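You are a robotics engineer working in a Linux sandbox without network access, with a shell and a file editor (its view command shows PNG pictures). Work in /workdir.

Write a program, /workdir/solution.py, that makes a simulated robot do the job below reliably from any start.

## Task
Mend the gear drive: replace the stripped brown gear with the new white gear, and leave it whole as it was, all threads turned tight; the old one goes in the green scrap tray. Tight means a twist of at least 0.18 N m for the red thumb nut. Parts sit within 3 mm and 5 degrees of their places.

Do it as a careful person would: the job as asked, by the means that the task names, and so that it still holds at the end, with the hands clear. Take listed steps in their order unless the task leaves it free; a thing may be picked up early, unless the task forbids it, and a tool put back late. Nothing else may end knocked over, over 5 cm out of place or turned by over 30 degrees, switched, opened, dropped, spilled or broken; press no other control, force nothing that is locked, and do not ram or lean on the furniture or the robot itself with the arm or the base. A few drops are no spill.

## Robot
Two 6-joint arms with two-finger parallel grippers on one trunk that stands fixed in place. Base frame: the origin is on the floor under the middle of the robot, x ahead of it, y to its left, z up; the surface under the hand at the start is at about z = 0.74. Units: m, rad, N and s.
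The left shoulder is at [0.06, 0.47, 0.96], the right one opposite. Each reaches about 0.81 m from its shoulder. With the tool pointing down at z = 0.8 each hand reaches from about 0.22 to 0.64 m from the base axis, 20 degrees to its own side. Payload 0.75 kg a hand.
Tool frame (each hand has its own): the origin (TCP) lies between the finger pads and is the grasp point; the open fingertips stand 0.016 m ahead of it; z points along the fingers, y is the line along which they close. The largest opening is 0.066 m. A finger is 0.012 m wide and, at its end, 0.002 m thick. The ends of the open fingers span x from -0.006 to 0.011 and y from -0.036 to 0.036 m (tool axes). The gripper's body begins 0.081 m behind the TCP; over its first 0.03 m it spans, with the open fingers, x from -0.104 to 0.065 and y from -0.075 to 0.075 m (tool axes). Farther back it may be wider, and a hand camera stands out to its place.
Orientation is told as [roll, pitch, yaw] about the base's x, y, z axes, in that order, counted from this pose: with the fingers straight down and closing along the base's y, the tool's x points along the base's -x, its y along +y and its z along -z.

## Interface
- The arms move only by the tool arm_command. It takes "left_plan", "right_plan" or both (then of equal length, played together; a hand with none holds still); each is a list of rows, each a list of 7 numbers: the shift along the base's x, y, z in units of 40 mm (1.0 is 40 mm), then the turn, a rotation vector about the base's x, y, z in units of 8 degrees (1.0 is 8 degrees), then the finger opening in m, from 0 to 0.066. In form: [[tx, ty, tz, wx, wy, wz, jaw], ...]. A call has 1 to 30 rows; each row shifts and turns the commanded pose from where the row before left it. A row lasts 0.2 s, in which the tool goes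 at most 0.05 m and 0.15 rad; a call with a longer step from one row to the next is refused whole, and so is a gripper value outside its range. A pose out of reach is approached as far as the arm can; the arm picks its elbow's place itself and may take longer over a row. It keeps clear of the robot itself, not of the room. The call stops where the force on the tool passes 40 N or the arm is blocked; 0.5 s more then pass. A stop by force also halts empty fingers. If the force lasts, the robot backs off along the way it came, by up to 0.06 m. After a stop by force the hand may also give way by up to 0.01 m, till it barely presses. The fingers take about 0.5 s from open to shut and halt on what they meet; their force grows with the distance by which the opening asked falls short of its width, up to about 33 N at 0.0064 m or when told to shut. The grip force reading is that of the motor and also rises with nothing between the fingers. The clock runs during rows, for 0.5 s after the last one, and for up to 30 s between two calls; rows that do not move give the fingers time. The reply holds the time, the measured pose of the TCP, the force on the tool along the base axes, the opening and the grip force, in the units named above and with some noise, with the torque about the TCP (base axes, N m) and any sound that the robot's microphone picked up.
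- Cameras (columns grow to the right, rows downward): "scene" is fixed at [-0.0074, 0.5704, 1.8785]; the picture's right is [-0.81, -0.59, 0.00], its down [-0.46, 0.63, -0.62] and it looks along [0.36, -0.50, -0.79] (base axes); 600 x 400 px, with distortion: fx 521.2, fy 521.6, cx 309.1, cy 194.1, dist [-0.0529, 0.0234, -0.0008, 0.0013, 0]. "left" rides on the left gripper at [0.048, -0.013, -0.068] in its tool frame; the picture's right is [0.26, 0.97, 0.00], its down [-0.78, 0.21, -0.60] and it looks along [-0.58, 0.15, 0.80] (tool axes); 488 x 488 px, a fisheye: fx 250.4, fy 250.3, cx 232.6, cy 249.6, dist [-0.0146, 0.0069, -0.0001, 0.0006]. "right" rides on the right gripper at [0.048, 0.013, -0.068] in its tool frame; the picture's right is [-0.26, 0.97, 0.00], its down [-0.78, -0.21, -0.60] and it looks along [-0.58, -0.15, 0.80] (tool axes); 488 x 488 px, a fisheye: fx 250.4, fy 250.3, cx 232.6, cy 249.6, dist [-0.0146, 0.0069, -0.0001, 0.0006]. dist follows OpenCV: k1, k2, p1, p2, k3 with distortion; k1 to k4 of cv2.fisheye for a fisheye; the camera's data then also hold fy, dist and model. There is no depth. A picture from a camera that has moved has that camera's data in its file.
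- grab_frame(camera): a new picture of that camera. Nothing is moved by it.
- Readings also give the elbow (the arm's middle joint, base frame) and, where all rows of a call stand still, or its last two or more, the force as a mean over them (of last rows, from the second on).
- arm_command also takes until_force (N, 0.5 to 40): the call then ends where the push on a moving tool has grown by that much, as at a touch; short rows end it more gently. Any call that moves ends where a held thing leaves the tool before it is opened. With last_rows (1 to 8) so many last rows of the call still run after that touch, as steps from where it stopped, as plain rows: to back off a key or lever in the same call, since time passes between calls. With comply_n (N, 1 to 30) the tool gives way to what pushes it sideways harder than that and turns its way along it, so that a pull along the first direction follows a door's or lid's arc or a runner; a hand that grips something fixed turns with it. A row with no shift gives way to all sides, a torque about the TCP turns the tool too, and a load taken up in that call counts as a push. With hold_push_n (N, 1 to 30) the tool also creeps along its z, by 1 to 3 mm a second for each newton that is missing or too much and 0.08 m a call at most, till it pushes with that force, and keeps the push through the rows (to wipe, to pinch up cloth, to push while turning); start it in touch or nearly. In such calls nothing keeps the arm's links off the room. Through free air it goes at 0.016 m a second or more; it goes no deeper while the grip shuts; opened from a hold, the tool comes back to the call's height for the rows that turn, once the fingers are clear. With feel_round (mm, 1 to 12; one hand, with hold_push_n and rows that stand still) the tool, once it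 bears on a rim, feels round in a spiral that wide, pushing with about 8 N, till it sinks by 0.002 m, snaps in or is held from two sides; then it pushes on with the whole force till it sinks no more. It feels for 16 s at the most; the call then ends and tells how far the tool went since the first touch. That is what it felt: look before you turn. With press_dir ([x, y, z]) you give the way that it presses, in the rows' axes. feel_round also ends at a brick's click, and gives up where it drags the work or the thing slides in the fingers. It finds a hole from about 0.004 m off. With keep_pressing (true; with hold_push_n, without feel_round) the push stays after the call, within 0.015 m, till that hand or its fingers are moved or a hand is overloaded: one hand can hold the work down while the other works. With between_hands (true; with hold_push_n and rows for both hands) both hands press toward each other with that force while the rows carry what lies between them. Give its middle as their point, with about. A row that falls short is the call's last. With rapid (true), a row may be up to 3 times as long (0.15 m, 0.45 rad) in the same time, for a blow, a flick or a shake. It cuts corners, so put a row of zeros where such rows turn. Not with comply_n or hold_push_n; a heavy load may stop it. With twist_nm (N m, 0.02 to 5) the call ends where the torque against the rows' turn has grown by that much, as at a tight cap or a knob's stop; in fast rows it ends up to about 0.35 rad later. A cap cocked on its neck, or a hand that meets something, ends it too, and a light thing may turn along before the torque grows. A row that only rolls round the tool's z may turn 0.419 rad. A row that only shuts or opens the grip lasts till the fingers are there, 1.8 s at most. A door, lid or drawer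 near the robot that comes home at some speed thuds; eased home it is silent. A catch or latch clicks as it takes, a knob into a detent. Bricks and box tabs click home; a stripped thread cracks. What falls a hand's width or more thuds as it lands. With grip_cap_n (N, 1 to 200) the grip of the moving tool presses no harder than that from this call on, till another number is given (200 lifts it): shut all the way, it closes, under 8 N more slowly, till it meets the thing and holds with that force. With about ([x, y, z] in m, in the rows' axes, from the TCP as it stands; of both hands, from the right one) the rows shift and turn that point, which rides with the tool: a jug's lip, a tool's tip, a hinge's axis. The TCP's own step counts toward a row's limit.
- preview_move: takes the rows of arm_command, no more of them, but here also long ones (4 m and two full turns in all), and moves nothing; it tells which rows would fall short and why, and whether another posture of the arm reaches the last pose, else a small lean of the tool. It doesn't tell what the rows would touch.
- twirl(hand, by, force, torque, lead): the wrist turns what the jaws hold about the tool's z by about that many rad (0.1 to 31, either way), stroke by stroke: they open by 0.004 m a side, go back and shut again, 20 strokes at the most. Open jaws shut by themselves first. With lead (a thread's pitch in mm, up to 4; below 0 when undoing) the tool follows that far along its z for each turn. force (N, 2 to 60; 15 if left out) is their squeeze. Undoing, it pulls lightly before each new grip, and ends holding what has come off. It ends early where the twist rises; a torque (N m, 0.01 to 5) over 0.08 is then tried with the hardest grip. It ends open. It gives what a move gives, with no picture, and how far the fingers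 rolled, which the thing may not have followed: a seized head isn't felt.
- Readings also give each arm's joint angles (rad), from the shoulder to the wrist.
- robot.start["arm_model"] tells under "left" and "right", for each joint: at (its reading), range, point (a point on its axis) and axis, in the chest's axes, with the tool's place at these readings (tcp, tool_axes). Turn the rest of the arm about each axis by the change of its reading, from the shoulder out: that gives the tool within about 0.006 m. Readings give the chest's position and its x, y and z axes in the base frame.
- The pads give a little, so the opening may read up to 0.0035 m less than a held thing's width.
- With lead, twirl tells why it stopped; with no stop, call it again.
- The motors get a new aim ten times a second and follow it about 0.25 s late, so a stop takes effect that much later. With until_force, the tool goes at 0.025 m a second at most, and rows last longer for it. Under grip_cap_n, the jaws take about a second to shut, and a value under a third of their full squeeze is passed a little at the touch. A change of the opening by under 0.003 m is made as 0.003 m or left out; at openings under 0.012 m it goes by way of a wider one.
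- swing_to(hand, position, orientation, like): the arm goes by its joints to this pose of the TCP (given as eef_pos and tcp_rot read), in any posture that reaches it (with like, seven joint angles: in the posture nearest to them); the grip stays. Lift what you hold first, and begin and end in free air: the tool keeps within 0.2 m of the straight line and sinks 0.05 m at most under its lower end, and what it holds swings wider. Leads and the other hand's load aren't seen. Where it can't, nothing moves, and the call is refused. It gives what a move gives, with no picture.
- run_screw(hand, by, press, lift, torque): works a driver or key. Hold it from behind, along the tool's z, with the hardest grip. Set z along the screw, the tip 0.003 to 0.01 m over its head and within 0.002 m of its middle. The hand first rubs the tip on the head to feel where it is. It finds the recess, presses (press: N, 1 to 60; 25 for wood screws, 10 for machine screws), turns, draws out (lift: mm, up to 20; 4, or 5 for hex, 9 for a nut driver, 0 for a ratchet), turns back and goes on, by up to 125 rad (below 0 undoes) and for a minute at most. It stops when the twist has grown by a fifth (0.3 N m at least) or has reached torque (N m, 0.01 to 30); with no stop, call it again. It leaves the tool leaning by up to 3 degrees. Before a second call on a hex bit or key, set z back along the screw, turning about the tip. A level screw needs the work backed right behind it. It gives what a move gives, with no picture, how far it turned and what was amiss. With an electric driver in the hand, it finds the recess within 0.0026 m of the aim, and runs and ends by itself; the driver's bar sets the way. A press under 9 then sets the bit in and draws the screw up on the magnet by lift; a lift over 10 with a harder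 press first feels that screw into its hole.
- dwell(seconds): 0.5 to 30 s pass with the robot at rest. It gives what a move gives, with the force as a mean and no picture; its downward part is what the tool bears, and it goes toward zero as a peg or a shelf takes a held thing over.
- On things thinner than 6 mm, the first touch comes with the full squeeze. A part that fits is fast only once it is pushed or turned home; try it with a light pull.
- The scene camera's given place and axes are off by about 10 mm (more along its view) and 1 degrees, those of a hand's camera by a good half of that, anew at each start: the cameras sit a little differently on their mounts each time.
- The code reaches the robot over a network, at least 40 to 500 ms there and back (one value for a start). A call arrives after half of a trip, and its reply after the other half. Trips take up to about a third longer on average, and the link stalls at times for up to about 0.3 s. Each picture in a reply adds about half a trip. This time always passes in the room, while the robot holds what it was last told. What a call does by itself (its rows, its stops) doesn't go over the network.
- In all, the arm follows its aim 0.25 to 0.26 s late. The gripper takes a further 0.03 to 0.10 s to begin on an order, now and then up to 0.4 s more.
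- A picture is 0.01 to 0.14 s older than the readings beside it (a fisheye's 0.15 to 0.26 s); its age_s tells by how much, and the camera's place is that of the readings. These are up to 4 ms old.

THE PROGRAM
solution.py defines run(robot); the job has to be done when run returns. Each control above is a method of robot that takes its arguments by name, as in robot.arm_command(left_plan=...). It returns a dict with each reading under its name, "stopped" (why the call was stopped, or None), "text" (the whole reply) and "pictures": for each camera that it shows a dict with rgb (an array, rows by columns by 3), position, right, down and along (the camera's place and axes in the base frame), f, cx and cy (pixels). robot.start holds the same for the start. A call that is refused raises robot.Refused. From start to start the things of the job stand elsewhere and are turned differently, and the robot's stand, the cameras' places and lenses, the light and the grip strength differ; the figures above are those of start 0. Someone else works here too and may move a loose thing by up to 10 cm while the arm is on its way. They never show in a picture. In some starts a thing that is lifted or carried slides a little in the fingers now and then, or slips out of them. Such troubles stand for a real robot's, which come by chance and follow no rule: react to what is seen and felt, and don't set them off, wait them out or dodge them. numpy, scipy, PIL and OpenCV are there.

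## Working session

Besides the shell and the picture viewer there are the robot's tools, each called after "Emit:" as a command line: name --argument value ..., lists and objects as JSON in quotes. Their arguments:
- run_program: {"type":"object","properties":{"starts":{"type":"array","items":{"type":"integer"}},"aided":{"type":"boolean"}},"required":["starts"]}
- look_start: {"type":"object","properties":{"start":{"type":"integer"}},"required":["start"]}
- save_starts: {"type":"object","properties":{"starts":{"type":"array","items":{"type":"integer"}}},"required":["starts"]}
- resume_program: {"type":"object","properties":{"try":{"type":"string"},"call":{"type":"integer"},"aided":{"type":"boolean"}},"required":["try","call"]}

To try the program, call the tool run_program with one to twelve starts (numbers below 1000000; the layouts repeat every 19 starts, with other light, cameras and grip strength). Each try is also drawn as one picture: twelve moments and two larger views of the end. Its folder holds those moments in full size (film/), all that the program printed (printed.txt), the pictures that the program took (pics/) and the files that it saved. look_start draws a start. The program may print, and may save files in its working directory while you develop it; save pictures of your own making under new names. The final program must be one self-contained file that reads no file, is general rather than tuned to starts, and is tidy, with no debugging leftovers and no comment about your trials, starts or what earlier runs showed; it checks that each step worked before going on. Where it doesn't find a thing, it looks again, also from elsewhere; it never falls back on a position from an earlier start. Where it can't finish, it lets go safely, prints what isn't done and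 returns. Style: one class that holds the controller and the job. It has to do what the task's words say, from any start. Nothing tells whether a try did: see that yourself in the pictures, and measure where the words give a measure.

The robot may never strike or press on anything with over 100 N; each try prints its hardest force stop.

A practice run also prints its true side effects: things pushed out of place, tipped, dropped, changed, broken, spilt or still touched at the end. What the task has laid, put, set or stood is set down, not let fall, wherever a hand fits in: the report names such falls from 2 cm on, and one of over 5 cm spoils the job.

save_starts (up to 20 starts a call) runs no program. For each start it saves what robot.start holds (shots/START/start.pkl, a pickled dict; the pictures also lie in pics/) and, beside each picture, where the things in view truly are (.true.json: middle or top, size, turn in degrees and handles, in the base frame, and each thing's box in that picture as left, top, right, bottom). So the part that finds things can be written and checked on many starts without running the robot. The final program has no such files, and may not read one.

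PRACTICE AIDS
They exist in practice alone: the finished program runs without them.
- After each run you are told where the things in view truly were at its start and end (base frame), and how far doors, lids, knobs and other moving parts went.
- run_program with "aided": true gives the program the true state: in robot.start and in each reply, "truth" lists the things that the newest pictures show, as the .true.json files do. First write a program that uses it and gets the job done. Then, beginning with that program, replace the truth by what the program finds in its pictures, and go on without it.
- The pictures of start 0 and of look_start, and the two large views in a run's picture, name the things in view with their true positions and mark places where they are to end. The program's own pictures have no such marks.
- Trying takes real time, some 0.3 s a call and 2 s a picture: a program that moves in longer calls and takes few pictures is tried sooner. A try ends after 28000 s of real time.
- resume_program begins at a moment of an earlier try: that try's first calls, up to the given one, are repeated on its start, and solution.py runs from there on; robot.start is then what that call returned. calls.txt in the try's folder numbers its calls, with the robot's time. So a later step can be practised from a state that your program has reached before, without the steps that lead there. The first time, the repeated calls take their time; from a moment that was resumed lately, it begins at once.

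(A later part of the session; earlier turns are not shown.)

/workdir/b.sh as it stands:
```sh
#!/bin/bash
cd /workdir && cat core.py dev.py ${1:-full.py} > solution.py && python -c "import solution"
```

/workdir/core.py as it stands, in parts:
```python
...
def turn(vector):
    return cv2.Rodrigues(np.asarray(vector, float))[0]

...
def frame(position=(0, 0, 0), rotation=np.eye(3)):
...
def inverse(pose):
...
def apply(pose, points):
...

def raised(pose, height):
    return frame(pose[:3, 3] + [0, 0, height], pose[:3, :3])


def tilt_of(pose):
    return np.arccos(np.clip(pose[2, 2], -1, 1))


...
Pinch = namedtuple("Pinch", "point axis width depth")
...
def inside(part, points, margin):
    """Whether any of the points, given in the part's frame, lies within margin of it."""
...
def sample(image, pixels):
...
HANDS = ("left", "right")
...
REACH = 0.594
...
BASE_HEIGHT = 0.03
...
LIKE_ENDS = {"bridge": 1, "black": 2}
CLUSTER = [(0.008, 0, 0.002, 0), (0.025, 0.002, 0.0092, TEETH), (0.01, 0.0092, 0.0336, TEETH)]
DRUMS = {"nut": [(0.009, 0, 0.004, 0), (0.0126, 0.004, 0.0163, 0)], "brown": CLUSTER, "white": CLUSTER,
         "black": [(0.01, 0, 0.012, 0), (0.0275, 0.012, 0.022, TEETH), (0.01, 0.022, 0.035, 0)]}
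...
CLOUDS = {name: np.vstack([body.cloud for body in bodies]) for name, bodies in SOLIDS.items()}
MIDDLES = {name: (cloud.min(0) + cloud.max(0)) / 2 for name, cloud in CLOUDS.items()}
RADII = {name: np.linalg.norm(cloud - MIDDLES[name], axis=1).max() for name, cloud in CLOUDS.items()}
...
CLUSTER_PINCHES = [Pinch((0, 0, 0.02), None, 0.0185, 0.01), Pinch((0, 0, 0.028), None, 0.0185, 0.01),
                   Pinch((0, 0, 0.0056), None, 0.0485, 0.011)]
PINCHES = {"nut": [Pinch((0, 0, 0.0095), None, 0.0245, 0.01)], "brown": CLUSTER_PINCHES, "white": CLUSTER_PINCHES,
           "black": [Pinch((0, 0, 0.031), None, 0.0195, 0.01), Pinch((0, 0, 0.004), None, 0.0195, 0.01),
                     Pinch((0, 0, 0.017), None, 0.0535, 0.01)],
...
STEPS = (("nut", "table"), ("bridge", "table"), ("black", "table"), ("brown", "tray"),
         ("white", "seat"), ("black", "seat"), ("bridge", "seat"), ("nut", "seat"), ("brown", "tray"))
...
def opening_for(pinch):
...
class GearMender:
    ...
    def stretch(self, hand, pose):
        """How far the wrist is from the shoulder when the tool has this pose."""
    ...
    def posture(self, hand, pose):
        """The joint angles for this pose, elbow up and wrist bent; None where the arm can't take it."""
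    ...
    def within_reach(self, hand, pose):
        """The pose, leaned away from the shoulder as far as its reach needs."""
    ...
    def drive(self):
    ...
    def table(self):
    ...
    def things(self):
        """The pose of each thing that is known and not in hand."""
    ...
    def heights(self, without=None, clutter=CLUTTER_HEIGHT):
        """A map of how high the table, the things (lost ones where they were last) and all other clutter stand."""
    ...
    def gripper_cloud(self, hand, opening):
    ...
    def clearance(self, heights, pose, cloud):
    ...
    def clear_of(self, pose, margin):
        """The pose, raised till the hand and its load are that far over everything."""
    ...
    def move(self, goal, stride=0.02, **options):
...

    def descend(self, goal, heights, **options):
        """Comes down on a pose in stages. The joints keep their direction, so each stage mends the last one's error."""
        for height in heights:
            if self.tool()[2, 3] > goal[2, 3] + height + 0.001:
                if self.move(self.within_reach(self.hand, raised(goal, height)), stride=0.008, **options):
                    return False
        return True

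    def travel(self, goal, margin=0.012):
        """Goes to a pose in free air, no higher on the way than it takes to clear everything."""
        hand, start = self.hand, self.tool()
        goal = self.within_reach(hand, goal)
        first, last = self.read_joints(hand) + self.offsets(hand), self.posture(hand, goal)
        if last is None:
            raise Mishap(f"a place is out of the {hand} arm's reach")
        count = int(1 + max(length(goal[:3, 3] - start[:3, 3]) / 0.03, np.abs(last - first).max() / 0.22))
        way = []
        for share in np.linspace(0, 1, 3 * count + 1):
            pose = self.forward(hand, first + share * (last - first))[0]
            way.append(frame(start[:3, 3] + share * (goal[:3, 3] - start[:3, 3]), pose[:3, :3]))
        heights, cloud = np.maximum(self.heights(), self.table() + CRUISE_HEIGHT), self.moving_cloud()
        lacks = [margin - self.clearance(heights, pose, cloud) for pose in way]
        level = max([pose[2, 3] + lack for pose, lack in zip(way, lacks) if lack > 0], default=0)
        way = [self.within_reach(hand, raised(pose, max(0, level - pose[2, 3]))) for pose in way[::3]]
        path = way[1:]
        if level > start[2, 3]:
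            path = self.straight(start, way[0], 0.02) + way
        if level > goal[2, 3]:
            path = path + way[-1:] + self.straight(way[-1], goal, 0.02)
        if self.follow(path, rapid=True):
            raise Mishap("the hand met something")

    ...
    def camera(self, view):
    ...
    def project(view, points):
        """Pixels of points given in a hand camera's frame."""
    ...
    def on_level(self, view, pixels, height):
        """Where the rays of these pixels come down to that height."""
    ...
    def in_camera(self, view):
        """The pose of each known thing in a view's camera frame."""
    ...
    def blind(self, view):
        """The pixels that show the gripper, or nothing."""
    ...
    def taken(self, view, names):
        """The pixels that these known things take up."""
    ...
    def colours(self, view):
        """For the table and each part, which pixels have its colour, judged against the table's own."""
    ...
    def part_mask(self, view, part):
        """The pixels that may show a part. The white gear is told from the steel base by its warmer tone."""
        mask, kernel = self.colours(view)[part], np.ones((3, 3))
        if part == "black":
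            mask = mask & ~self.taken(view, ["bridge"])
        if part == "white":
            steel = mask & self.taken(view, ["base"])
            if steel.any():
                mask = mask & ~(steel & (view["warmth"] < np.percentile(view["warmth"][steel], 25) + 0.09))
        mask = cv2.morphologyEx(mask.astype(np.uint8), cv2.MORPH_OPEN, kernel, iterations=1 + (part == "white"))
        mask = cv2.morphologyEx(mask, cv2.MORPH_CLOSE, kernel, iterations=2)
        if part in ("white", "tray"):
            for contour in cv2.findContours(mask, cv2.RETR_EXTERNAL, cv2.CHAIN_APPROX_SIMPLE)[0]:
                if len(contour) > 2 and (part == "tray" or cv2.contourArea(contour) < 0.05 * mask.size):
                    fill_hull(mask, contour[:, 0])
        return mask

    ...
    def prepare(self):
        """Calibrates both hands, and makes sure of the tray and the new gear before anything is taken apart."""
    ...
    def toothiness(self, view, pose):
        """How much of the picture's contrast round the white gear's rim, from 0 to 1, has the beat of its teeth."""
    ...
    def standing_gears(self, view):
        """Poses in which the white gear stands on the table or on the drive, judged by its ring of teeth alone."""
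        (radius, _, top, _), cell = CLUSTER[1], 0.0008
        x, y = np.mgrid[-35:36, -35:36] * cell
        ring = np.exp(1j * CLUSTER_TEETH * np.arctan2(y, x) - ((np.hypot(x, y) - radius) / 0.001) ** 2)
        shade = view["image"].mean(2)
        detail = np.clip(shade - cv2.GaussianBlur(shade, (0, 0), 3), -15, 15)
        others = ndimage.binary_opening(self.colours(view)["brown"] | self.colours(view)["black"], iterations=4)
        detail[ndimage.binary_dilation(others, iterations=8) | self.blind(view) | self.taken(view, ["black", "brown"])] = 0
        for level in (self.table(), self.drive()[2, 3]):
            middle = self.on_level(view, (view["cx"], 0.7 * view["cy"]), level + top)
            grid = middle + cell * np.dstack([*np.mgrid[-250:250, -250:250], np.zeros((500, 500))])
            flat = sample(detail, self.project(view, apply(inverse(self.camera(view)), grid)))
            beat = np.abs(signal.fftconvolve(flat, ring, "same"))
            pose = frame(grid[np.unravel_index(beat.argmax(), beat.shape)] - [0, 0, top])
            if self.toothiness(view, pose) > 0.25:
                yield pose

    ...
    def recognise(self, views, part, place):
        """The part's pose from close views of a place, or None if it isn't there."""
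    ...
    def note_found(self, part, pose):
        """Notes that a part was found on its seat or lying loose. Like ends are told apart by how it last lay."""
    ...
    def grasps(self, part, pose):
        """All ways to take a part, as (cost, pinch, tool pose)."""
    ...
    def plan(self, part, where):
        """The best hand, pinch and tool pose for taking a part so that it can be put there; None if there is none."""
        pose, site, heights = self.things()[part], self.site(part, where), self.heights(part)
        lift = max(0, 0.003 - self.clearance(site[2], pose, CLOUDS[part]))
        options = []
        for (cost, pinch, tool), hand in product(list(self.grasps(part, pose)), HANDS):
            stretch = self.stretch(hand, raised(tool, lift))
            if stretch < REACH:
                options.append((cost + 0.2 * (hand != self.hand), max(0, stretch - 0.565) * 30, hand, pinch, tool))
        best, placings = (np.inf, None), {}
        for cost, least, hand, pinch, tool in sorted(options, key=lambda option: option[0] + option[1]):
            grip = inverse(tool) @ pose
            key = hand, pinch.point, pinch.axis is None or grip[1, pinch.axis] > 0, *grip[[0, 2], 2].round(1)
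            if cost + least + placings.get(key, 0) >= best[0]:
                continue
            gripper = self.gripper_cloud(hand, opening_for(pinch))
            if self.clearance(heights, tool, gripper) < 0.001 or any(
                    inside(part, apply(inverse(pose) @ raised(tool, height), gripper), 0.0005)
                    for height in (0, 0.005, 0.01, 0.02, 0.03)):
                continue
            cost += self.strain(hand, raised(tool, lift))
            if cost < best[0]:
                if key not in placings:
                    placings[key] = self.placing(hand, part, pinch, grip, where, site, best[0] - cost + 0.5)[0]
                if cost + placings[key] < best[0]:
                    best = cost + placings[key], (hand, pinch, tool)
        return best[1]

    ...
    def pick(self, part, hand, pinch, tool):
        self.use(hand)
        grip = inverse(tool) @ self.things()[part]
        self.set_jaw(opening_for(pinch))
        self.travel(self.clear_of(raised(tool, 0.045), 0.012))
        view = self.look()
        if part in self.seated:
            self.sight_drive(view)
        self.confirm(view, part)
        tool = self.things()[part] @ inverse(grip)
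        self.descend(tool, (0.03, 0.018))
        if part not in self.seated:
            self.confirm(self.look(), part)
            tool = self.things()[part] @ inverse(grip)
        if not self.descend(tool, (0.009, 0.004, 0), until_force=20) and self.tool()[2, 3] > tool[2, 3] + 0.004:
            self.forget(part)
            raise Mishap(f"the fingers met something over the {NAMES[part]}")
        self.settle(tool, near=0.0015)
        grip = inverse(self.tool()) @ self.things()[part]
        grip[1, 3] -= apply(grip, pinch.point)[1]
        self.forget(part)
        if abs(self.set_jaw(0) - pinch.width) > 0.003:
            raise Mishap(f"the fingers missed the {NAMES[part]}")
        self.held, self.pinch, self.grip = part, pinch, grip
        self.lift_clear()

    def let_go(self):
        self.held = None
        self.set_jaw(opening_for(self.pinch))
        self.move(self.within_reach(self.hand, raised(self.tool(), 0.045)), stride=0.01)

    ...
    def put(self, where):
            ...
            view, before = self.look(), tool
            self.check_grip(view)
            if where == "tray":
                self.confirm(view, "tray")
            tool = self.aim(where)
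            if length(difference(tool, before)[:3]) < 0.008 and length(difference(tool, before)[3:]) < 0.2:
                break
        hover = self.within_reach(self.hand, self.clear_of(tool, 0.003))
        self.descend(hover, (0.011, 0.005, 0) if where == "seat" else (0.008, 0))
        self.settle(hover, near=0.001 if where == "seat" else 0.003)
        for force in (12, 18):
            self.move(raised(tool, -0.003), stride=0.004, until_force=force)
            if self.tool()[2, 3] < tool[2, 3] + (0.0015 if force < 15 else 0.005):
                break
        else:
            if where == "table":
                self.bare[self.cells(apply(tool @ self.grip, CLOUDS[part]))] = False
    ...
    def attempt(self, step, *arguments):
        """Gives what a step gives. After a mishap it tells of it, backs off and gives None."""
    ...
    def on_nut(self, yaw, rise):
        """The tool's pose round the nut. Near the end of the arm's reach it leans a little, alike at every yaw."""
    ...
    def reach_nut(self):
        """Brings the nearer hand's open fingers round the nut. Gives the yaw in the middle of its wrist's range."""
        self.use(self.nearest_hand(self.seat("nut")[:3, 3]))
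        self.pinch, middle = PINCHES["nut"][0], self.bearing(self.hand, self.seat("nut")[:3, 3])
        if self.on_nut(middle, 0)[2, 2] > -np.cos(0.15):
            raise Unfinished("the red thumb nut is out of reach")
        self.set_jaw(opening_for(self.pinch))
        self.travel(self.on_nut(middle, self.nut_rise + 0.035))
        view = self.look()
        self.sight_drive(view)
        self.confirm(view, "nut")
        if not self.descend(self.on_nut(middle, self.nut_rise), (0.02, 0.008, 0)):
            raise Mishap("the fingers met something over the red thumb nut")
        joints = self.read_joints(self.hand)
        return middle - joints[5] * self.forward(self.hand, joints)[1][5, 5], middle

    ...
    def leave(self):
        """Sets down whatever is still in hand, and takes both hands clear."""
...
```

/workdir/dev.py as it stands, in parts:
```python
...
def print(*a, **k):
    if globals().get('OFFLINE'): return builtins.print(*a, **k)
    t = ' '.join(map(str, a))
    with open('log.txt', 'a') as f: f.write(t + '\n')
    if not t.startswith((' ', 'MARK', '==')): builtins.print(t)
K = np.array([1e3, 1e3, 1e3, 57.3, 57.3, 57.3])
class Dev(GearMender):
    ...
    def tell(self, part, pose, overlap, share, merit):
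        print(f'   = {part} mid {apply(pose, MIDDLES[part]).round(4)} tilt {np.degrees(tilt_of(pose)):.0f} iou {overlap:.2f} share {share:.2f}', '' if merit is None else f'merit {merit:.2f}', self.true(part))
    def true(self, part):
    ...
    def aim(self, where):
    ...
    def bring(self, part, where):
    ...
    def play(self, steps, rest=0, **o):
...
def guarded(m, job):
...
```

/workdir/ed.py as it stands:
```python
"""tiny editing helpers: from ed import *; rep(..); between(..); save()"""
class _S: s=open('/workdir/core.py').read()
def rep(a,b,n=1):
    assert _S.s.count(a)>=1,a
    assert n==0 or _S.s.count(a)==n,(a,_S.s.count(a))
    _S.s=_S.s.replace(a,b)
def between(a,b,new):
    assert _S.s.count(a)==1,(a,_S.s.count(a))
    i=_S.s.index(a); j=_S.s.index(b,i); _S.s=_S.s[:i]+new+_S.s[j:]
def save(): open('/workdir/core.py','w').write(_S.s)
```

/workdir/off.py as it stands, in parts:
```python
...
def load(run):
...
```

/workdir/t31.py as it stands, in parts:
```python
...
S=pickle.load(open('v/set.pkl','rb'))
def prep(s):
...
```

View /workdir/v/b.png

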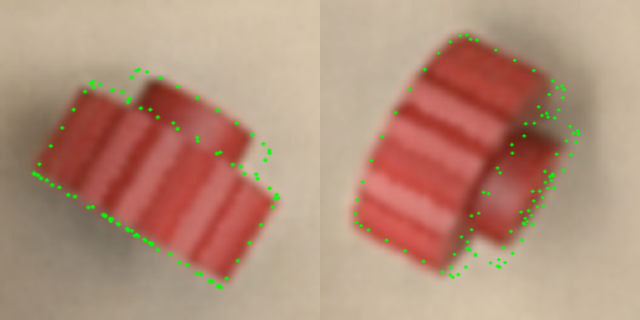

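```bash
cd /workdir && cat > e1.py <<'E'
from ed import *
rep("CLUSTER = [(0.008, 0, 0.002, 0)","CLUSTER = [(0.0102, 0, 0.002, 0)")
rep('"nut": [(0.009, 0, 0.004, 0), (0.0126, 0.004, 0.0163, 0)]','"nut": [(0.0061, 0, 0.005, 0), (0.0128, 0.005, 0.016, 0)]')
rep("MIDDLES = {name: (cloud.min(0) + cloud.max(0)) / 2 for","MIDDLES = {name: cloud.mean(0) * [0, 0, 1] for")
between('''        """Poses in which the white gear stands on the table''','''        x, y = np.mgrid[-35''','''        """Poses in which the white gear stands on the drive or, either way up, on the table, by its ring of teeth."""
        (radius, low, high, _), top, cell = CLUSTER[1], CLUSTER[2][2], 0.0008
''')
between('''        for level in (self.table(), self.drive()[2, 3]):''','''            if self.toothiness(view, pose) > 0.25''','''        for level, flip, face in ((0, 0, high), (BASE_HEIGHT, 0, high), (top, np.pi, -low)):
            middle = self.on_level(view, (view["cx"], 0.7 * view["cy"]), self.table() + level + face)
            grid = middle + cell * np.dstack([*np.mgrid[-250:250, -250:250], np.zeros((500, 500))])
            flat = sample(detail, self.project(view, apply(inverse(self.camera(view)), grid)))
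            beat = np.abs(signal.fftconvolve(flat, ring, "same"))
            pose = frame(grid[np.unravel_index(beat.argmax(), beat.shape)] - [0, 0, face], turn((flip, 0, 0)))
''')
save()
E
python e1.py; sed -i 's/^K = np.array/BOXMID = {n: (c.min(0) + c.max(0)) \/ 2 for n, c in CLOUDS.items()}\nK = np.array/; s/mid {apply(pose, MIDDLES\[part\])/mid {apply(pose, BOXMID[part])/' dev.py; sed -i 's/MIDDLES/BOXMID/g' t31.py t32.py; time OMP_NUM_THREADS=1 python t31.py
```

```text
80 ok  9_start20 nut (25, 26)  ang 12 Ttilt 180 got 180 err [0. 1. 0.] [0.81 0.75 1.66] t 0.9
81 ok  9_start20 bridge (29, 30)  ang 14 Ttilt 50 got 49 err [ 0. -1. -2.] [0.85 0.69 1.54] t 0.9
82 ok  9_start20 bridge (32, 33)  ang 15 Ttilt 50 got 49 err [-0. -1. -1.] [0.84 0.71 1.56] t 0.9
83 ok  9_start20 bridge (35, 36)  ang 15 Ttilt 50 got 50 err [ 0. -1. -2.] [0.85 0.66 1.52] t 0.9
84 ok  9_start20 black (99, 100)  ang 16 Ttilt 138 got 135 err [-1.  1.  3.] [0.94 0.44 1.37] t 1.2
92 ok  9_start21 nut (20, 21)  ang 13 Ttilt 90 got 90 err [1. 0. 0.] [0.84 0.67 1.61] t 0.8
105 BAD 9_start22 black (38, 39)  ang 12 Ttilt 120 got 59 err [ 1.  1. -5.] [0.69 0.39 0.99] t 1.0
108 ok  9_start22 brown (62, 63)  ang 20 Ttilt 42 got 44 err [ 2. -1. -1.] [0.95 0.64 1.59] t 1.0
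109 ok  9_start22 brown (68, 69)  ang 24 Ttilt 42 got 43 err [ 1. -0. -0.] [0.95 0.61 1.57] t 1.0
110 ok  9_start22 brown (71, 72)  ang 21 Ttilt 42 got 44 err [ 1. -0.  0.] [0.95 0.63 1.58] t 1.1
121 ok  9_start31 nut (20, 21)  ang 16 Ttilt 180 got 180 err [ 0. -2. -0.] [0.83 0.74 1.66] t 1.0
127 ok  9_start31 white (63, 64)  ang 18 Ttilt 180 got 180 err [-1. -1.  1.] [0.8  0.49 1.38] t 1.8
128 ok  9_start31 white (65, 66)  ang 19 Ttilt 180 got 180 err [-2. -1.  1.] [0.8  0.52 1.41] t 1.7
129 ok  9_start31 white (68, 69)  ang 22 Ttilt 180 got 180 err [-2. -1.  1.] [0.8  0.49 1.38] t 1.9
129 of 130 min upright merit [1.37 1.4  1.51 1.51 1.51] max absent [0.73 0.79 0.99 1.04] mean t 1.0
real	1m10.307s
user	2m16.309s
sys	0m1.398s
```

```bash
cd /workdir && cat > t34.py <<'E'
from off import *
for run in ('018_start0','018_start6','018_start10','018_start14','018_start15','018_start17','018_start18','019_start21','019_start22','019_start31'):
    A=[];B=[];nb=0
    for m,v in load(run)[10:50:2]:
        v.pop('colours',None); v.pop('blind',None)
        th=m.things()
        if 'bridge' not in th or 'black' not in th or m.held: continue
        c=m.colours(v)['black']; P=m.in_camera(v)
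        er=lambda x:cv2.erode(x.astype(np.uint8),np.ones((9,9)))>0
        b=m.taken(v,['bridge']); k=m.taken(v,['black'])
        A+=list(v['warmth'][c&er(b)&~k]); B+=list(v['warmth'][c&er(k)&~b]); nb+=(er(b)&~k&~m.blind(v)).sum()
    q=lambda x:np.percentile(x,[5,25,50,75,95]).round(2) if len(x) else ''
    print(run,'bridge-as-black %.3f'%(len(A)/max(nb,1)),q(A),'black',q(B))
E
python t34.py
```

```text
018_start0 bridge-as-black 0.062 [-0.54 -0.48 -0.37 -0.16  0.08] black [-0.32 -0.31 -0.3  -0.28 -0.12]
018_start6 bridge-as-black 0.031 [-0.54 -0.47 -0.38 -0.31 -0.11] black [-0.29 -0.28 -0.25 -0.23 -0.09]
018_start10 bridge-as-black 0.043 [-0.54 -0.48 -0.38 -0.22 -0.  ] black [-0.37 -0.34 -0.32 -0.3  -0.17]
018_start14 bridge-as-black 0.036 [-0.54 -0.48 -0.42 -0.34 -0.15] black [-0.32 -0.3  -0.27 -0.25 -0.09]
018_start15 bridge-as-black 0.082 [-0.53 -0.43 -0.33 -0.22  0.05] black [-0.36 -0.34 -0.33 -0.3  -0.18]
018_start17 bridge-as-black 0.028 [-0.54 -0.47 -0.32 -0.07  0.03] black [-0.35 -0.32 -0.3  -0.27 -0.08]
018_start18 bridge-as-black 0.031 [-0.54 -0.47 -0.39 -0.32 -0.04] black [-0.35 -0.32 -0.3  -0.28 -0.23]
019_start21 bridge-as-black 0.059 [-0.54 -0.5  -0.42 -0.34 -0.07] black [-0.33 -0.29 -0.27 -0.25 -0.1 ]
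019_start22 bridge-as-black 0.024 [-0.53 -0.46 -0.34 -0.16  0.03] black [-0.33 -0.31 -0.29 -0.27 -0.15]
019_start31 bridge-as-black 0.033 [-0.54 -0.51 -0.46 -0.38 -0.19] black [-0.32 -0.3  -0.29 -0.28 -0.16]
```

```bash
cd /workdir && cat > e1.py <<'E'
from ed import *
rep('''            mask = mask & ~self.taken(view, ["bridge"])''','''            mask = mask & ~self.taken(view, ["bridge"]) | ndimage.binary_opening(mask, iterations=12)''')
save()
E
python e1.py; cat > t35.py <<'E'
from t31 import *
for n in map(int,sys.argv[1:]):
    s=S[n]; m,V,T=prep(s); part=s['part']; R=[]; m.tell=lambda *a:R.append(a)
    p=m.recognise(V,part,s['mid']); print(n,part,max(r[4] for r in R))
    if p is None: continue
    m.last_seen.setdefault(part,p); m.note_found(part,p); print(m.loose[part].round(3)); m.plan(part,'table')
    if '-v' in os.environ.get('V',''):
      pose=m.loose[part]; H=m.heights(part)
      for cost,pinch,tool in m.grasps(part,pose):
        g=m.gripper_cloud('left',opening_for(pinch))
        st=min(m.stretch(h,tool) for h in HANDS)
        if st<REACH: print(pinch.point,tool[:3,2].round(2),'st %.3f'%st,'clr %.1f'%(1e3*m.clearance(H,tool,g)),[int(inside(part,apply(inverse(pose)@raised(tool,h),g),0.0005)) for h in (0,.005,.01,.02,.03)])
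E
V=-v python t35.py 81; python t35.py 105 127 80 92 108
```

```text
81 bridge 1.4708973612139817
[[ 0.01   0.993  0.119  0.431]
 [-0.655  0.096 -0.749  0.043]
 [-0.755 -0.071  0.652  0.772]
 [ 0.     0.     0.     1.   ]]
  plan bridge->table 0.1s None
(0, 0.0583, 0.02) [-0.03 -0.35 -0.94] st 0.573 clr 4.5 [1, 1, 1, 1, 1]
(0, 0.0583, 0.02) [-0.02 -0.48 -0.88] st 0.552 clr 4.2 [1, 1, 1, 1, 1]
(0, 0.0583, 0.02) [-0.   -0.58 -0.81] st 0.537 clr 4.2 [0, 0, 1, 1, 1]
(0, 0.0583, 0.02) [ 0.01 -0.68 -0.73] st 0.523 clr 4.3 [0, 0, 1, 1, 1]
(0, 0.0583, 0.02) [-0.12  0.67 -0.73] st 0.583 clr 5.5 [1, 1, 1, 1, 1]
(0, 0.0583, 0.02) [-0.05 -0.2  -0.98] st 0.590 clr 5.6 [1, 1, 1, 1, 1]
(0, 0.0583, 0.02) [-0.03 -0.35 -0.94] st 0.568 clr 5.3 [1, 1, 1, 1, 1]
(0, 0.0583, 0.02) [-0.02 -0.48 -0.88] st 0.548 clr 5.2 [1, 1, 1, 1, 1]
(0, 0.0583, 0.02) [-0.   -0.58 -0.81] st 0.533 clr 5.3 [0, 1, 1, 1, 1]
(0, 0.0583, 0.02) [-0.12  0.67 -0.73] st 0.586 clr 4.3 [1, 1, 1, 1, 1]
(0, 0.0583, 0.02) [ 0.01 -0.68 -0.73] st 0.520 clr 1.0 [0, 0, 1, 1, 1]
(0, -0.0583, 0.02) [-0.07 -0.01 -1.  ] st 0.559 clr 2.8 [1, 1, 1, 1, 1]
(0, -0.0583, 0.02) [-0.06 -0.11 -0.99] st 0.542 clr 3.7 [1, 1, 1, 1, 1]
(0, -0.0583, 0.02) [-0.08  0.09 -0.99] st 0.577 clr 3.0 [1, 1, 1, 1, 1]
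(0, -0.0583, 0.02) [-0.05 -0.2  -0.98] st 0.524 clr 3.8 [1, 1, 1, 1, 1]
(0, -0.0583, 0.02) [-0.09  0.19 -0.98] st 0.561 clr -2.4 [1, 1, 1, 1, 1]
(0, -0.0583, 0.02) [-0.03 -0.35 -0.94] st 0.499 clr 3.1 [1, 1, 1, 1, 1]
(0, -0.0583, 0.02) [-0.1   0.33 -0.94] st 0.539 clr -9.6 [1, 1, 1, 1, 1]
(0, -0.0583, 0.02) [-0.02 -0.48 -0.88] st 0.475 clr 2.6 [1, 1, 1, 1, 1]
(0, -0.0583, 0.02) [-0.11  0.47 -0.88] st 0.518 clr -14.5 [1, 1, 1, 1, 1]
(0, -0.0583, 0.02) [-0.   -0.58 -0.81] st 0.457 clr 2.3 [0, 0, 1, 1, 1]
(0, -0.0583, 0.02) [-0.11  0.57 -0.81] st 0.503 clr -18.7 [1, 1, 1, 1, 1]
(0, -0.0583, 0.02) [ 0.01 -0.68 -0.73] st 0.441 clr 2.2 [0, 0, 1, 1, 1]
(0, -0.0583, 0.02) [-0.12  0.67 -0.73] st 0.490 clr -23.6 [1, 1, 1, 1, 1]
(0, -0.0583, 0.02) [-0.07 -0.01 -1.  ] st 0.553 clr 2.6 [1, 1, 1, 1, 1]
(0, -0.0583, 0.02) [-0.08  0.09 -0.99] st 0.571 clr 2.5 [1, 1, 1, 1, 1]
(0, -0.0583, 0.02) [-0.06 -0.11 -0.99] st 0.536 clr 1.2 [1, 1, 1, 1, 1]
(0, -0.0583, 0.02) [-0.09  0.19 -0.98] st 0.567 clr -3.0 [1, 1, 1, 1, 1]
(0, -0.0583, 0.02) [-0.05 -0.2  -0.98] st 0.518 clr 1.5 [1, 1, 1, 1, 1]
(0, -0.0583, 0.02) [-0.1   0.33 -0.94] st 0.544 clr -12.6 [1, 1, 1, 1, 1]
(0, -0.0583, 0.02) [-0.03 -0.35 -0.94] st 0.493 clr 2.5 [1, 1, 1, 1, 1]
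(0, -0.0583, 0.02) [-0.11  0.47 -0.88] st 0.523 clr -19.0 [1, 1, 1, 1, 1]
(0, -0.0583, 0.02) [-0.02 -0.48 -0.88] st 0.470 clr 2.0 [1, 1, 1, 1, 1]
(0, -0.0583, 0.02) [-0.11  0.57 -0.81] st 0.508 clr -22.9 [1, 1, 1, 1, 1]
(0, -0.0583, 0.02) [-0.   -0.58 -0.81] st 0.453 clr 3.0 [0, 1, 1, 1, 1]
(0, -0.0583, 0.02) [-0.12  0.67 -0.73] st 0.493 clr -27.2 [1, 1, 1, 1, 1]
(0, -0.0583, 0.02) [ 0.01 -0.68 -0.73] st 0.437 clr 4.0 [0, 0, 1, 1, 1]
105 black 1.247336368482324
127 white 1.3838098000135317
[[ 1.    -0.     0.     0.332]
 [-0.    -1.     0.     0.26 ]
 [ 0.    -0.    -1.     0.772]
 [ 0.     0.     0.     1.   ]]
  plan white->table 1.5s ('left', (0, 0, 0.0056), 'z', array([-0.18,  0.66, -0.73]), 'y', array([-0.97, -0.26, -0.  ]), 0.466)
80 nut 1.657143107987481
[[ 1.    -0.     0.     0.279]
 [-0.    -1.     0.    -0.035]
 [ 0.    -0.    -1.     0.754]
 [ 0.     0.     0.     1.   ]]
  plan nut->table 1.3s ('right', (0, 0, 0.0095), 'z', array([-0.05, -0.09, -1.  ]), 'y', array([-0.87,  0.5 , -0.  ]), 0.512)
92 nut 1.617857728623842
[[ 0.029  0.579  0.815  0.345]
 [ 0.039  0.814 -0.579 -0.065]
 [-0.999  0.048  0.001  0.751]
 [ 0.     0.     0.     1.   ]]
  plan nut->table 0.9s ('right', (0, 0, 0.0095), 'z', array([ 0.03,  0.04, -1.  ]), 'y', array([0.58, 0.81, 0.05]), 0.485)
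108 brown 1.5918406265894218
[[-0.134  0.984 -0.122  0.436]
 [-0.718 -0.181 -0.672  0.046]
 [-0.683 -0.003  0.73   0.756]
 [ 0.     0.     0.     1.   ]]
  plan brown->table 1.9s ('left', (0, 0, 0.02), 'z', array([ 0.17,  0.  , -0.98]), 'y', array([0.98, 0.01, 0.17]), 0.556)
```

```bash
cd /workdir && cat > e1.py <<'E'
from ed import *
rep('''def raised(pose, height):
    return frame(pose[:3, 3] + [0, 0, height], pose[:3, :3])
''','''def raised(pose, height):
    return frame(pose[:3, 3] + [0, 0, height], pose[:3, :3])


def backed(tool, distance):
    return tool @ frame((0, 0, -distance))
''')
between('''    def descend(self''','''    def travel(''','''    def descend(self, stages, **options):
        """Comes down by these poses. The joints keep their direction, so each stage mends the last one's error."""
        for stage in stages:
            if self.tool()[2, 3] > stage[2, 3] + 0.001:
                if self.move(self.within_reach(self.hand, stage), stride=0.008, **options):
                    return False
        return True

''')
rep('''                    inside(part, apply(inverse(pose) @ raised(tool, height), gripper), 0.0005)
                    for height in (0, 0.005, 0.01, 0.02, 0.03)):''','''                    inside(part, apply(inverse(pose) @ backed(tool, distance), gripper), 0.0005)
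                    for distance in (0, 0.005, 0.01, 0.02, 0.03)):''')
rep("self.travel(self.clear_of(raised(tool, 0.045), 0.012))","self.travel(self.clear_of(backed(tool, 0.045), 0.012))")
rep("self.descend(tool, (0.03, 0.018))","self.descend(backed(tool, distance) for distance in (0.03, 0.018))")
rep('''        if not self.descend(tool, (0.009, 0.004, 0), until_force=20) and self.tool()[2, 3] > tool[2, 3] + 0.004:
''','''        stages = [backed(tool, distance) for distance in (0.009, 0.004, 0)]
        if not self.descend(stages, until_force=20) and self.tool()[2, 3] > tool[2, 3] + 0.004:
''')
rep("self.move(self.within_reach(self.hand, raised(self.tool(), 0.045)), stride=0.01)","self.move(self.within_reach(self.hand, backed(self.tool(), 0.045)), stride=0.01)")
rep('''self.descend(hover, (0.011, 0.005, 0) if where == "seat" else (0.008, 0))''','''self.descend(raised(hover, height) for height in ((0.011, 0.005, 0) if where == "seat" else (0.008, 0)))''')
rep("if not self.descend(self.on_nut(middle, self.nut_rise), (0.02, 0.008, 0)):","if not self.descend(self.on_nut(middle, self.nut_rise + height) for height in (0.02, 0.008, 0)):")
rep('''PINCHES = {"nut": [Pinch((0, 0, 0.0095), None, 0.0245, 0.01)], "brown": CLUSTER_PINCHES, "white": CLUSTER_PINCHES,
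''','''PINCHES = {"nut": [Pinch((0, 0, 0.0095), None, 0.0245, 0.01), Pinch((0, 0, 0.008), None, 0.0245, 0.0125),
                   Pinch((0, 0, 0.012), None, 0.0245, 0.012)], "brown": CLUSTER_PINCHES, "white": CLUSTER_PINCHES,
''')
save()
E
python e1.py; python t35.py 81 80 92 127 108 | grep -v "^ *\["
cat > drop.py <<'E'
class Dropper(Dev):
    def put(self, where):
        part = self.held
        if part in self.drops:
            self.drops.remove(part); R = self.rng; h = self.hand
            tool = self.aim('table'); goal = self.clear_of(tool, 0.03)
            self.travel(goal)
            for spin in (1.25, 1.1, 0.9, 0.7):
                s = R.choice([-1, 1]) * spin
                axes = [[s, 0, 0], [-s, 0, 0]] + ([] if part == 'bridge' else [[0, s, 0], [0, -s, 0]])
                T = [goal @ frame(rotation=turn(a)) for a in axes]
                T = [self.clear_of(raised(t, -0.05), 0.012) for t in T]
                T = sorted([t for t in T if self.posture(h, t) is not None], key=lambda t: t[2, 3])
                if T: self.travel(T[0]); break
            print(f'DROP {part} at {self.tool()[:3, 3].round(3)} tilt {np.degrees(tilt_of(self.tool() @ self.grip)):.0f}')
            self.robot.arm_command(**{h + '_plan': [[0, 0, 0, 0, 0, 0, 0.066]]})
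            self.robot.arm_command(**{h + '_plan': [[0, 0, 0.5, 0, 0, 0, 0.066]] * 3})
            self.play([], 4)
        return super().put(where)
def run(robot):
    m = Dropper(robot); m.drops = ['white', 'nut', 'bridge', 'black', 'brown']
    m.rng = np.random.default_rng(int(abs(sum(robot.start['left_eef_pos']) + sum(robot.start['right_eef_pos'])) * 1e4))
    def job():
        m.prepare()
        for part, where in STEPS[:4] + (('white', 'table'),):
            try:
                if part == 'white': m.attempt(m.take, 'white', 'table')
                m.bring(part, where); print(' OK', part, m.reply['time_s'])
            except Unfinished as e:
                print('FAILED', part, e); m.leave(); m.held = None
        m.leave()
    guarded(m, job)
E
sed -i "s/if not t.startswith((' ', 'MARK', '==')): builtins.print(t)/if not t.startswith((' ', 'MARK', '==', 'DROP')) and 'left the fingers' not in t and _LOG.count(t) < 2: builtins.print(t); _LOG.append(t)/" dev.py
cat > lg.sh <<'E'
#!/bin/bash
# lg.sh run  : digest of the log
grep -E "^DROP|^ OK|^FAILED|^Mishap|^Giving|^==|plan|aim|merit -?[01]" runs/$1/log.txt | awk '/merit -?[01]/{m=$0; sub(/.*merit /,"",m); split(m,a," "); if(bl==""||a[1]>best){best=a[1]; bl=$0}; next} {if(bl!=""){print bl; bl="";best=0}; print}' | sed 's/array//g; s/  */ /g' | cut -c1-140 | uniq
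E
chmod +x lg.sh; ./b.sh drop.py
```

```text
81 bridge 1.4708973612139817
  plan bridge->table 0.5s ('left', (0, -0.0583, 0.02), 'z', array([-0.  , -0.58, -0.81]), 'y', array([ 0.99,  0.1 , -0.07]), 0.457)
80 nut 1.657143107987481
  plan nut->table 6.0s ('right', (0, 0, 0.008), 'z', array([-0.29,  0.5 , -0.81]), 'y', array([0.87, 0.5 , 0.  ]), 0.433)
92 nut 1.617857728623842
  plan nut->table 1.9s ('right', (0, 0, 0.0095), 'z', array([ 0.03,  0.04, -1.  ]), 'y', array([0.58, 0.81, 0.05]), 0.485)
127 white 1.3838098000135317
  plan white->table 1.5s ('left', (0, 0, 0.0056), 'z', array([-0.18,  0.66, -0.73]), 'y', array([-0.97, -0.26, -0.  ]), 0.466)
108 brown 1.5918406265894218
  plan brown->table 2.0s ('left', (0, 0, 0.02), 'z', array([ 0.17,  0.  , -0.98]), 'y', array([0.98, 0.01, 0.17]), 0.556)
```

Emit:
run_program --starts '[24,25,27,37]' --aided true

```text
start 24: the program ran to its end; ended at 896 s after 533 calls; force stops 0; side effects: none; picture: runs/020_start24/film.png
truly, at the start (base frame, m): new white gear middle [0.314, 0.089, 0.756], turned -30.0 degrees; black output gear middle [0.424, -0.059, 0.787], turned -90.0 degrees; blue bridge middle [0.424, -0.04, 0.791], turned -90.0 degrees; red thumb nut middle [0.424, -0.059, 0.821], turned -90.0 degrees; stripped brown gear middle [0.424, -0.021, 0.786], turned -90.0 degrees; scrap tray top [0.582, 0.076, 0.744], turned -85.0 degrees; red magnet coil middle [0.469, -0.195, 0.766], turned 90.0 degrees; base servo middle [0.469, -0.3, 0.763], turned -90.0 degrees; dark grey sock middle [0.502, 0.255, 0.744], its own corners (two of the hem, then the upper outer ends) [[0.363, 0.3, 0.745], [0.491, 0.19, 0.745], [0.654, 0.254, 0.746], [0.63, 0.306, 0.747]], the middle of its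 top edge [0.474, 0.262, 0.741], 100% lying open; shoulder servo middle [0.569, -0.25, 0.766], turned -90.0 degrees; green scrap tray middle [0.582, 0.076, 0.752], turned -85.0 degrees; brass thumb nut middle [0.449, -0.405, 0.748], turned 90.0 degrees; dark grey sock middle [0.502, 0.365, 0.744], its own corners (two of the hem, then the upper outer ends) [[0.363, 0.41, 0.745], [0.491, 0.3, 0.745], [0.654, 0.364, 0.746], [0.63, 0.416, 0.747]], the middle of its top edge [0.474, 0.372, 0.741], 100% lying open; grey turntable middle [0.569, -0.335, 0.75], turned -90.0 degrees
truly, at the end (base frame, m): new white gear middle [0.229, 0.0, 0.756], turned -35.0 degrees; black output gear middle [0.351, -0.029, 0.757], turned -76.0 degrees; blue bridge middle [0.311, -0.142, 0.755], turned -15.0 degrees; red thumb nut middle [0.338, -0.082, 0.748], turned -114.0 degrees; stripped brown gear middle [0.58, 0.076, 0.76], turned -63.0 degrees; scrap tray top [0.582, 0.076, 0.744], turned -85.0 degrees; brass thumb nut middle [0.449, -0.405, 0.748], turned 90.0 degrees; brass thumb nut middle [0.449, -0.47, 0.748], turned 90.0 degrees; base servo middle [0.469, -0.3, 0.763], turned -90.0 degrees; dark grey sock middle [0.502, 0.365, 0.744], its own corners (two of the hem, then the upper outer ends) [[0.363, 0.41, 0.745], [0.491, 0.3, 0.745], [0.654, 0.364, 0.746], [0.63, 0.416, 0.747]], the middle of its top edge [0.474, 0.372, 0.741], 100% lying open; red magnet coil middle [0.469, -0.195, 0.766], turned 90.0 degrees; yellow link middle [0.449, -0.616, 0.758], turned -90.0 degrees; dark grey sock middle [0.502, 0.255, 0.744], its own corners (two of the hem, then the upper outer ends) [[0.363, 0.3, 0.745], [0.491, 0.19, 0.745], [0.654, 0.254, 0.746], [0.63, 0.306, 0.747]],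 the middle of its top edge [0.474, 0.262, 0.741], 100% lying open; grey turntable middle [0.569, -0.335, 0.75], turned -90.0 degrees; shoulder servo middle [0.569, -0.25, 0.766], turned -90.0 degrees
FAILED bridge the blue bridge would not go where it belongs

start 25: the program ran to its end; ended at 1038 s after 579 calls; force stops 0; side effects: none; picture: runs/020_start25/film.png
truly, at the start (base frame, m): new white gear middle [0.369, 0.038, 0.756], turned -35.0 degrees; black output gear middle [0.424, -0.109, 0.787], turned -90.0 degrees; blue bridge middle [0.424, -0.09, 0.791], turned -90.0 degrees; red thumb nut middle [0.424, -0.109, 0.821], turned -90.0 degrees; stripped brown gear middle [0.424, -0.071, 0.786], turned -90.0 degrees; scrap tray top [0.561, 0.002, 0.744], turned -75.0 degrees; dark grey sock middle [0.502, 0.205, 0.744], its own corners (two of the hem, then the upper outer ends) [[0.363, 0.25, 0.745], [0.491, 0.14, 0.745], [0.654, 0.204, 0.746], [0.63, 0.256, 0.747]], the middle of its top edge [0.474, 0.212, 0.741], 100% lying open; green scrap tray middle [0.561, 0.002, 0.752], turned -75.0 degrees; red magnet coil middle [0.469, -0.245, 0.766], turned 90.0 degrees; dark grey sock middle [0.502, 0.315, 0.744], its own corners (two of the hem, then the upper outer ends) [[0.363, 0.36, 0.745], [0.491, 0.25, 0.745], [0.654, 0.314, 0.746], [0.63, 0.366, 0.747]], the middle of its top edge [0.474, 0.322, 0.741], 100% lying open; base servo middle [0.469, -0.35, 0.763], turned -90.0 degrees; shoulder servo middle [0.569, -0.3, 0.766], turned -90.0 degrees
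truly, at the end (base frame, m): new white gear middle [0.313, -0.009, 0.756], turned -48.0 degrees; black output gear middle [0.546, -0.239, 0.757], turned 164.0 degrees; blue bridge middle [0.296, -0.148, 0.755], turned 161.0 degrees; red thumb nut middle [0.338, -0.103, 0.748], turned -60.0 degrees; stripped brown gear middle [0.549, 0.004, 0.76], turned -164.0 degrees; brass thumb nut middle [0.449, -0.455, 0.748], turned 90.0 degrees; base servo middle [0.469, -0.35, 0.763], turned -90.0 degrees; brass thumb nut middle [0.449, -0.52, 0.748], turned 90.0 degrees; purple screen cloth middle [0.461, 0.526, 0.74], its own corners [[0.338, 0.652, 0.741], [0.334, 0.413, 0.742], [0.575, 0.406, 0.741], [0.58, 0.644, 0.741]], 100% lying open; dark grey sock middle [0.502, 0.315, 0.744], its own corners (two of the hem, then the upper outer ends) [[0.363, 0.36, 0.745], [0.491, 0.25, 0.745], [0.654, 0.314, 0.746], [0.63, 0.366, 0.747]], the middle of its top edge [0.474, 0.322, 0.741], 100% lying open; grey turntable middle [0.569, -0.385, 0.75], turned -90.0 degrees; shoulder servo middle [0.569, -0.3, 0.766], turned -90.0 degrees; dark grey sock middle [0.502, 0.205, 0.744], its own corners (two of the hem, then the upper outer ends) [[0.363, 0.25, 0.745], [0.491, 0.14, 0.745], [0.654, 0.204, 0.746], [0.63, 0.256, 0.747]], the middle of its top edge [0.474, 0.212, 0.741], 100% lying open; yellow link middle [0.449, -0.666, 0.758], turned -90.0 degrees
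Mishap: the hand is held off its place.
FAILED bridge the blue bridge would not go where it belongs

start 27: the program ran to its end; ended at 451 s after 241 calls; force stops 0; side effects: drive gear old is still touched; picture: runs/020_start27/film.png
truly, at the start (base frame, m): new white gear middle [0.334, 0.119, 0.756], turned -82.0 degrees; black output gear middle [0.424, -0.009, 0.787], turned -90.0 degrees; blue bridge middle [0.424, 0.01, 0.791], turned -90.0 degrees; red thumb nut middle [0.424, -0.009, 0.821], turned -90.0 degrees; stripped brown gear middle [0.424, 0.029, 0.786], turned -90.0 degrees; scrap tray top [0.536, 0.122, 0.744], turned -90.0 degrees; red magnet coil middle [0.469, -0.145, 0.766], turned 90.0 degrees; green scrap tray middle [0.536, 0.122, 0.752], turned -90.0 degrees; dark grey sock middle [0.502, 0.305, 0.744], its own corners (two of the hem, then the upper outer ends) [[0.363, 0.35, 0.745], [0.491, 0.24, 0.745], [0.654, 0.304, 0.746], [0.63, 0.356, 0.747]], the middle of its top edge [0.474, 0.312, 0.741], 100% lying open; base servo middle [0.469, -0.25, 0.763], turned -90.0 degrees; shoulder servo middle [0.569, -0.2, 0.766], turned -90.0 degrees; brass thumb nut middle [0.449, -0.355, 0.748], turned 90.0 degrees; dark grey sock middle [0.502, 0.415, 0.744], its own corners (two of the hem, then the upper outer ends) [[0.363, 0.46, 0.745], [0.491, 0.35, 0.745], [0.654, 0.414, 0.746], [0.63, 0.466, 0.747]], the middle of its top edge [0.474, 0.422, 0.741], 100% lying open
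truly, at the end (base frame, m): new white gear middle [0.358, 0.115, 0.756], turned -102.0 degrees; black output gear middle [0.324, -0.086, 0.757], turned -82.0 degrees; blue bridge middle [0.198, 0.001, 0.755], turned -93.0 degrees; red thumb nut middle [0.351, -0.018, 0.748], turned -68.0 degrees; stripped brown gear middle [0.29, 0.362, 0.955], turned -82.0 degrees; scrap tray top [0.536, 0.122, 0.744], turned -90.0 degrees; brass thumb nut middle [0.449, -0.42, 0.748], turned 90.0 degrees; brass thumb nut middle [0.449, -0.355, 0.748], turned 90.0 degrees; base servo middle [0.469, -0.25, 0.763], turned -90.0 degrees; dark grey sock middle [0.502, 0.415, 0.744], its own corners (two of the hem, then the upper outer ends) [[0.363, 0.46, 0.745], [0.491, 0.35, 0.745], [0.654, 0.414, 0.746], [0.63, 0.466, 0.747]], the middle of its top edge [0.474, 0.422, 0.741], 100% lying open; yellow link middle [0.449, -0.566, 0.758], turned -90.0 degrees; dark grey sock middle [0.502, 0.305, 0.744], its own corners (two of the hem, then the upper outer ends) [[0.363, 0.35, 0.745], [0.491, 0.24, 0.745], [0.654, 0.304, 0.746], [0.63, 0.356, 0.747]], the middle of its top edge [0.474, 0.312, 0.741], 100% lying open; purple screen cloth middle [0.461, 0.626, 0.74], its own corners [[0.338, 0.752, 0.741], [0.334, 0.513, 0.742], [0.575, 0.506, 0.741], [0.58, 0.744, 0.741]], 100% lying open; red magnet coil middle [0.469, -0.145, 0.766], turned 90.0 degrees; grey turntable middle [0.569, -0.285, 0.75], turned -90.0 degrees; shoulder servo middle [0.569, -0.2, 0.766], turned -90.0 degrees
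FAILED bridge the blue bridge was not found
FAILED brown the brown gear was not found
Mishap: the white gear is not where it was expected.

start 37: the program ran to its end; ended at 1509 s after 710 calls; force stops 0; side effects: drive gear old was dropped, not set down; picture: runs/020_start37/film.png
truly, at the start (base frame, m): new white gear middle [0.299, 0.132, 0.756], turned 145.0 degrees; black output gear middle [0.424, 0.041, 0.787], turned -90.0 degrees; blue bridge middle [0.424, 0.06, 0.791], turned -90.0 degrees; red thumb nut middle [0.424, 0.041, 0.821], turned -90.0 degrees; stripped brown gear middle [0.424, 0.079, 0.786], turned -90.0 degrees; scrap tray top [0.601, 0.132, 0.744], turned -97.0 degrees; red magnet coil middle [0.469, -0.095, 0.766], turned 90.0 degrees; base servo middle [0.469, -0.2, 0.763], turned -90.0 degrees; shoulder servo middle [0.569, -0.15, 0.766], turned -90.0 degrees; brass thumb nut middle [0.449, -0.305, 0.748], turned 90.0 degrees; grey turntable middle [0.569, -0.235, 0.75], turned -90.0 degrees; green scrap tray middle [0.601, 0.132, 0.752], turned -97.0 degrees; brass thumb nut middle [0.449, -0.37, 0.748], turned 90.0 degrees; dark grey sock middle [0.502, 0.355, 0.744], its own corners (two of the hem, then the upper outer ends) [[0.363, 0.4, 0.745], [0.491, 0.29, 0.745], [0.654, 0.354, 0.746], [0.63, 0.406, 0.747]], the middle of its top edge [0.474, 0.362, 0.741], 100% lying open
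truly, at the end (base frame, m): new white gear middle [0.356, 0.178, 0.756], turned 170.0 degrees; black output gear middle [0.218, 0.002, 0.76], turned -77.0 degrees; blue bridge middle [0.286, -0.03, 0.755], turned -120.0 degrees; red thumb nut middle [0.353, 0.048, 0.748], turned -113.0 degrees; stripped brown gear middle [0.519, 0.267, 0.755], turned -29.0 degrees; scrap tray top [0.601, 0.132, 0.744], turned -97.0 degrees; brass thumb nut middle [0.449, -0.37, 0.748], turned 90.0 degrees; brass thumb nut middle [0.449, -0.305, 0.748], turned 90.0 degrees; yellow link middle [0.449, -0.516, 0.758], turned -90.0 degrees; dark grey sock middle [0.502, 0.355, 0.744], its own corners (two of the hem, then the upper outer ends) [[0.363, 0.4, 0.745], [0.491, 0.29, 0.745], [0.654, 0.354, 0.746], [0.63, 0.406, 0.747]], the middle of its top edge [0.474, 0.362, 0.741], 100% lying open; dark grey sock middle [0.502, 0.465, 0.744], its own corners (two of the hem, then the upper outer ends) [[0.363, 0.51, 0.745], [0.491, 0.4, 0.745], [0.654, 0.464, 0.746], [0.63, 0.516, 0.747]], the middle of its top edge [0.474, 0.472, 0.741], 100% lying open; base servo middle [0.469, -0.2, 0.763], turned -90.0 degrees; grey turntable middle [0.569, -0.235, 0.75], turned -90.0 degrees; red magnet coil middle [0.469, -0.095, 0.766], turned 90.0 degrees; steel magnet core middle [0.469, -0.745, 0.787], turned 90.0 degrees; shoulder servo middle [0.569, -0.15, 0.766], turned -90.0 degrees
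FAILED bridge the blue bridge would not go where it belongs
Mishap: the black gear did not go all the way down.
Mishap: the hand is held off its place.
Mishap: the black gear did not go all the way down.
FAILED black the black gear was not found
FAILED brown the brown gear was not found
```

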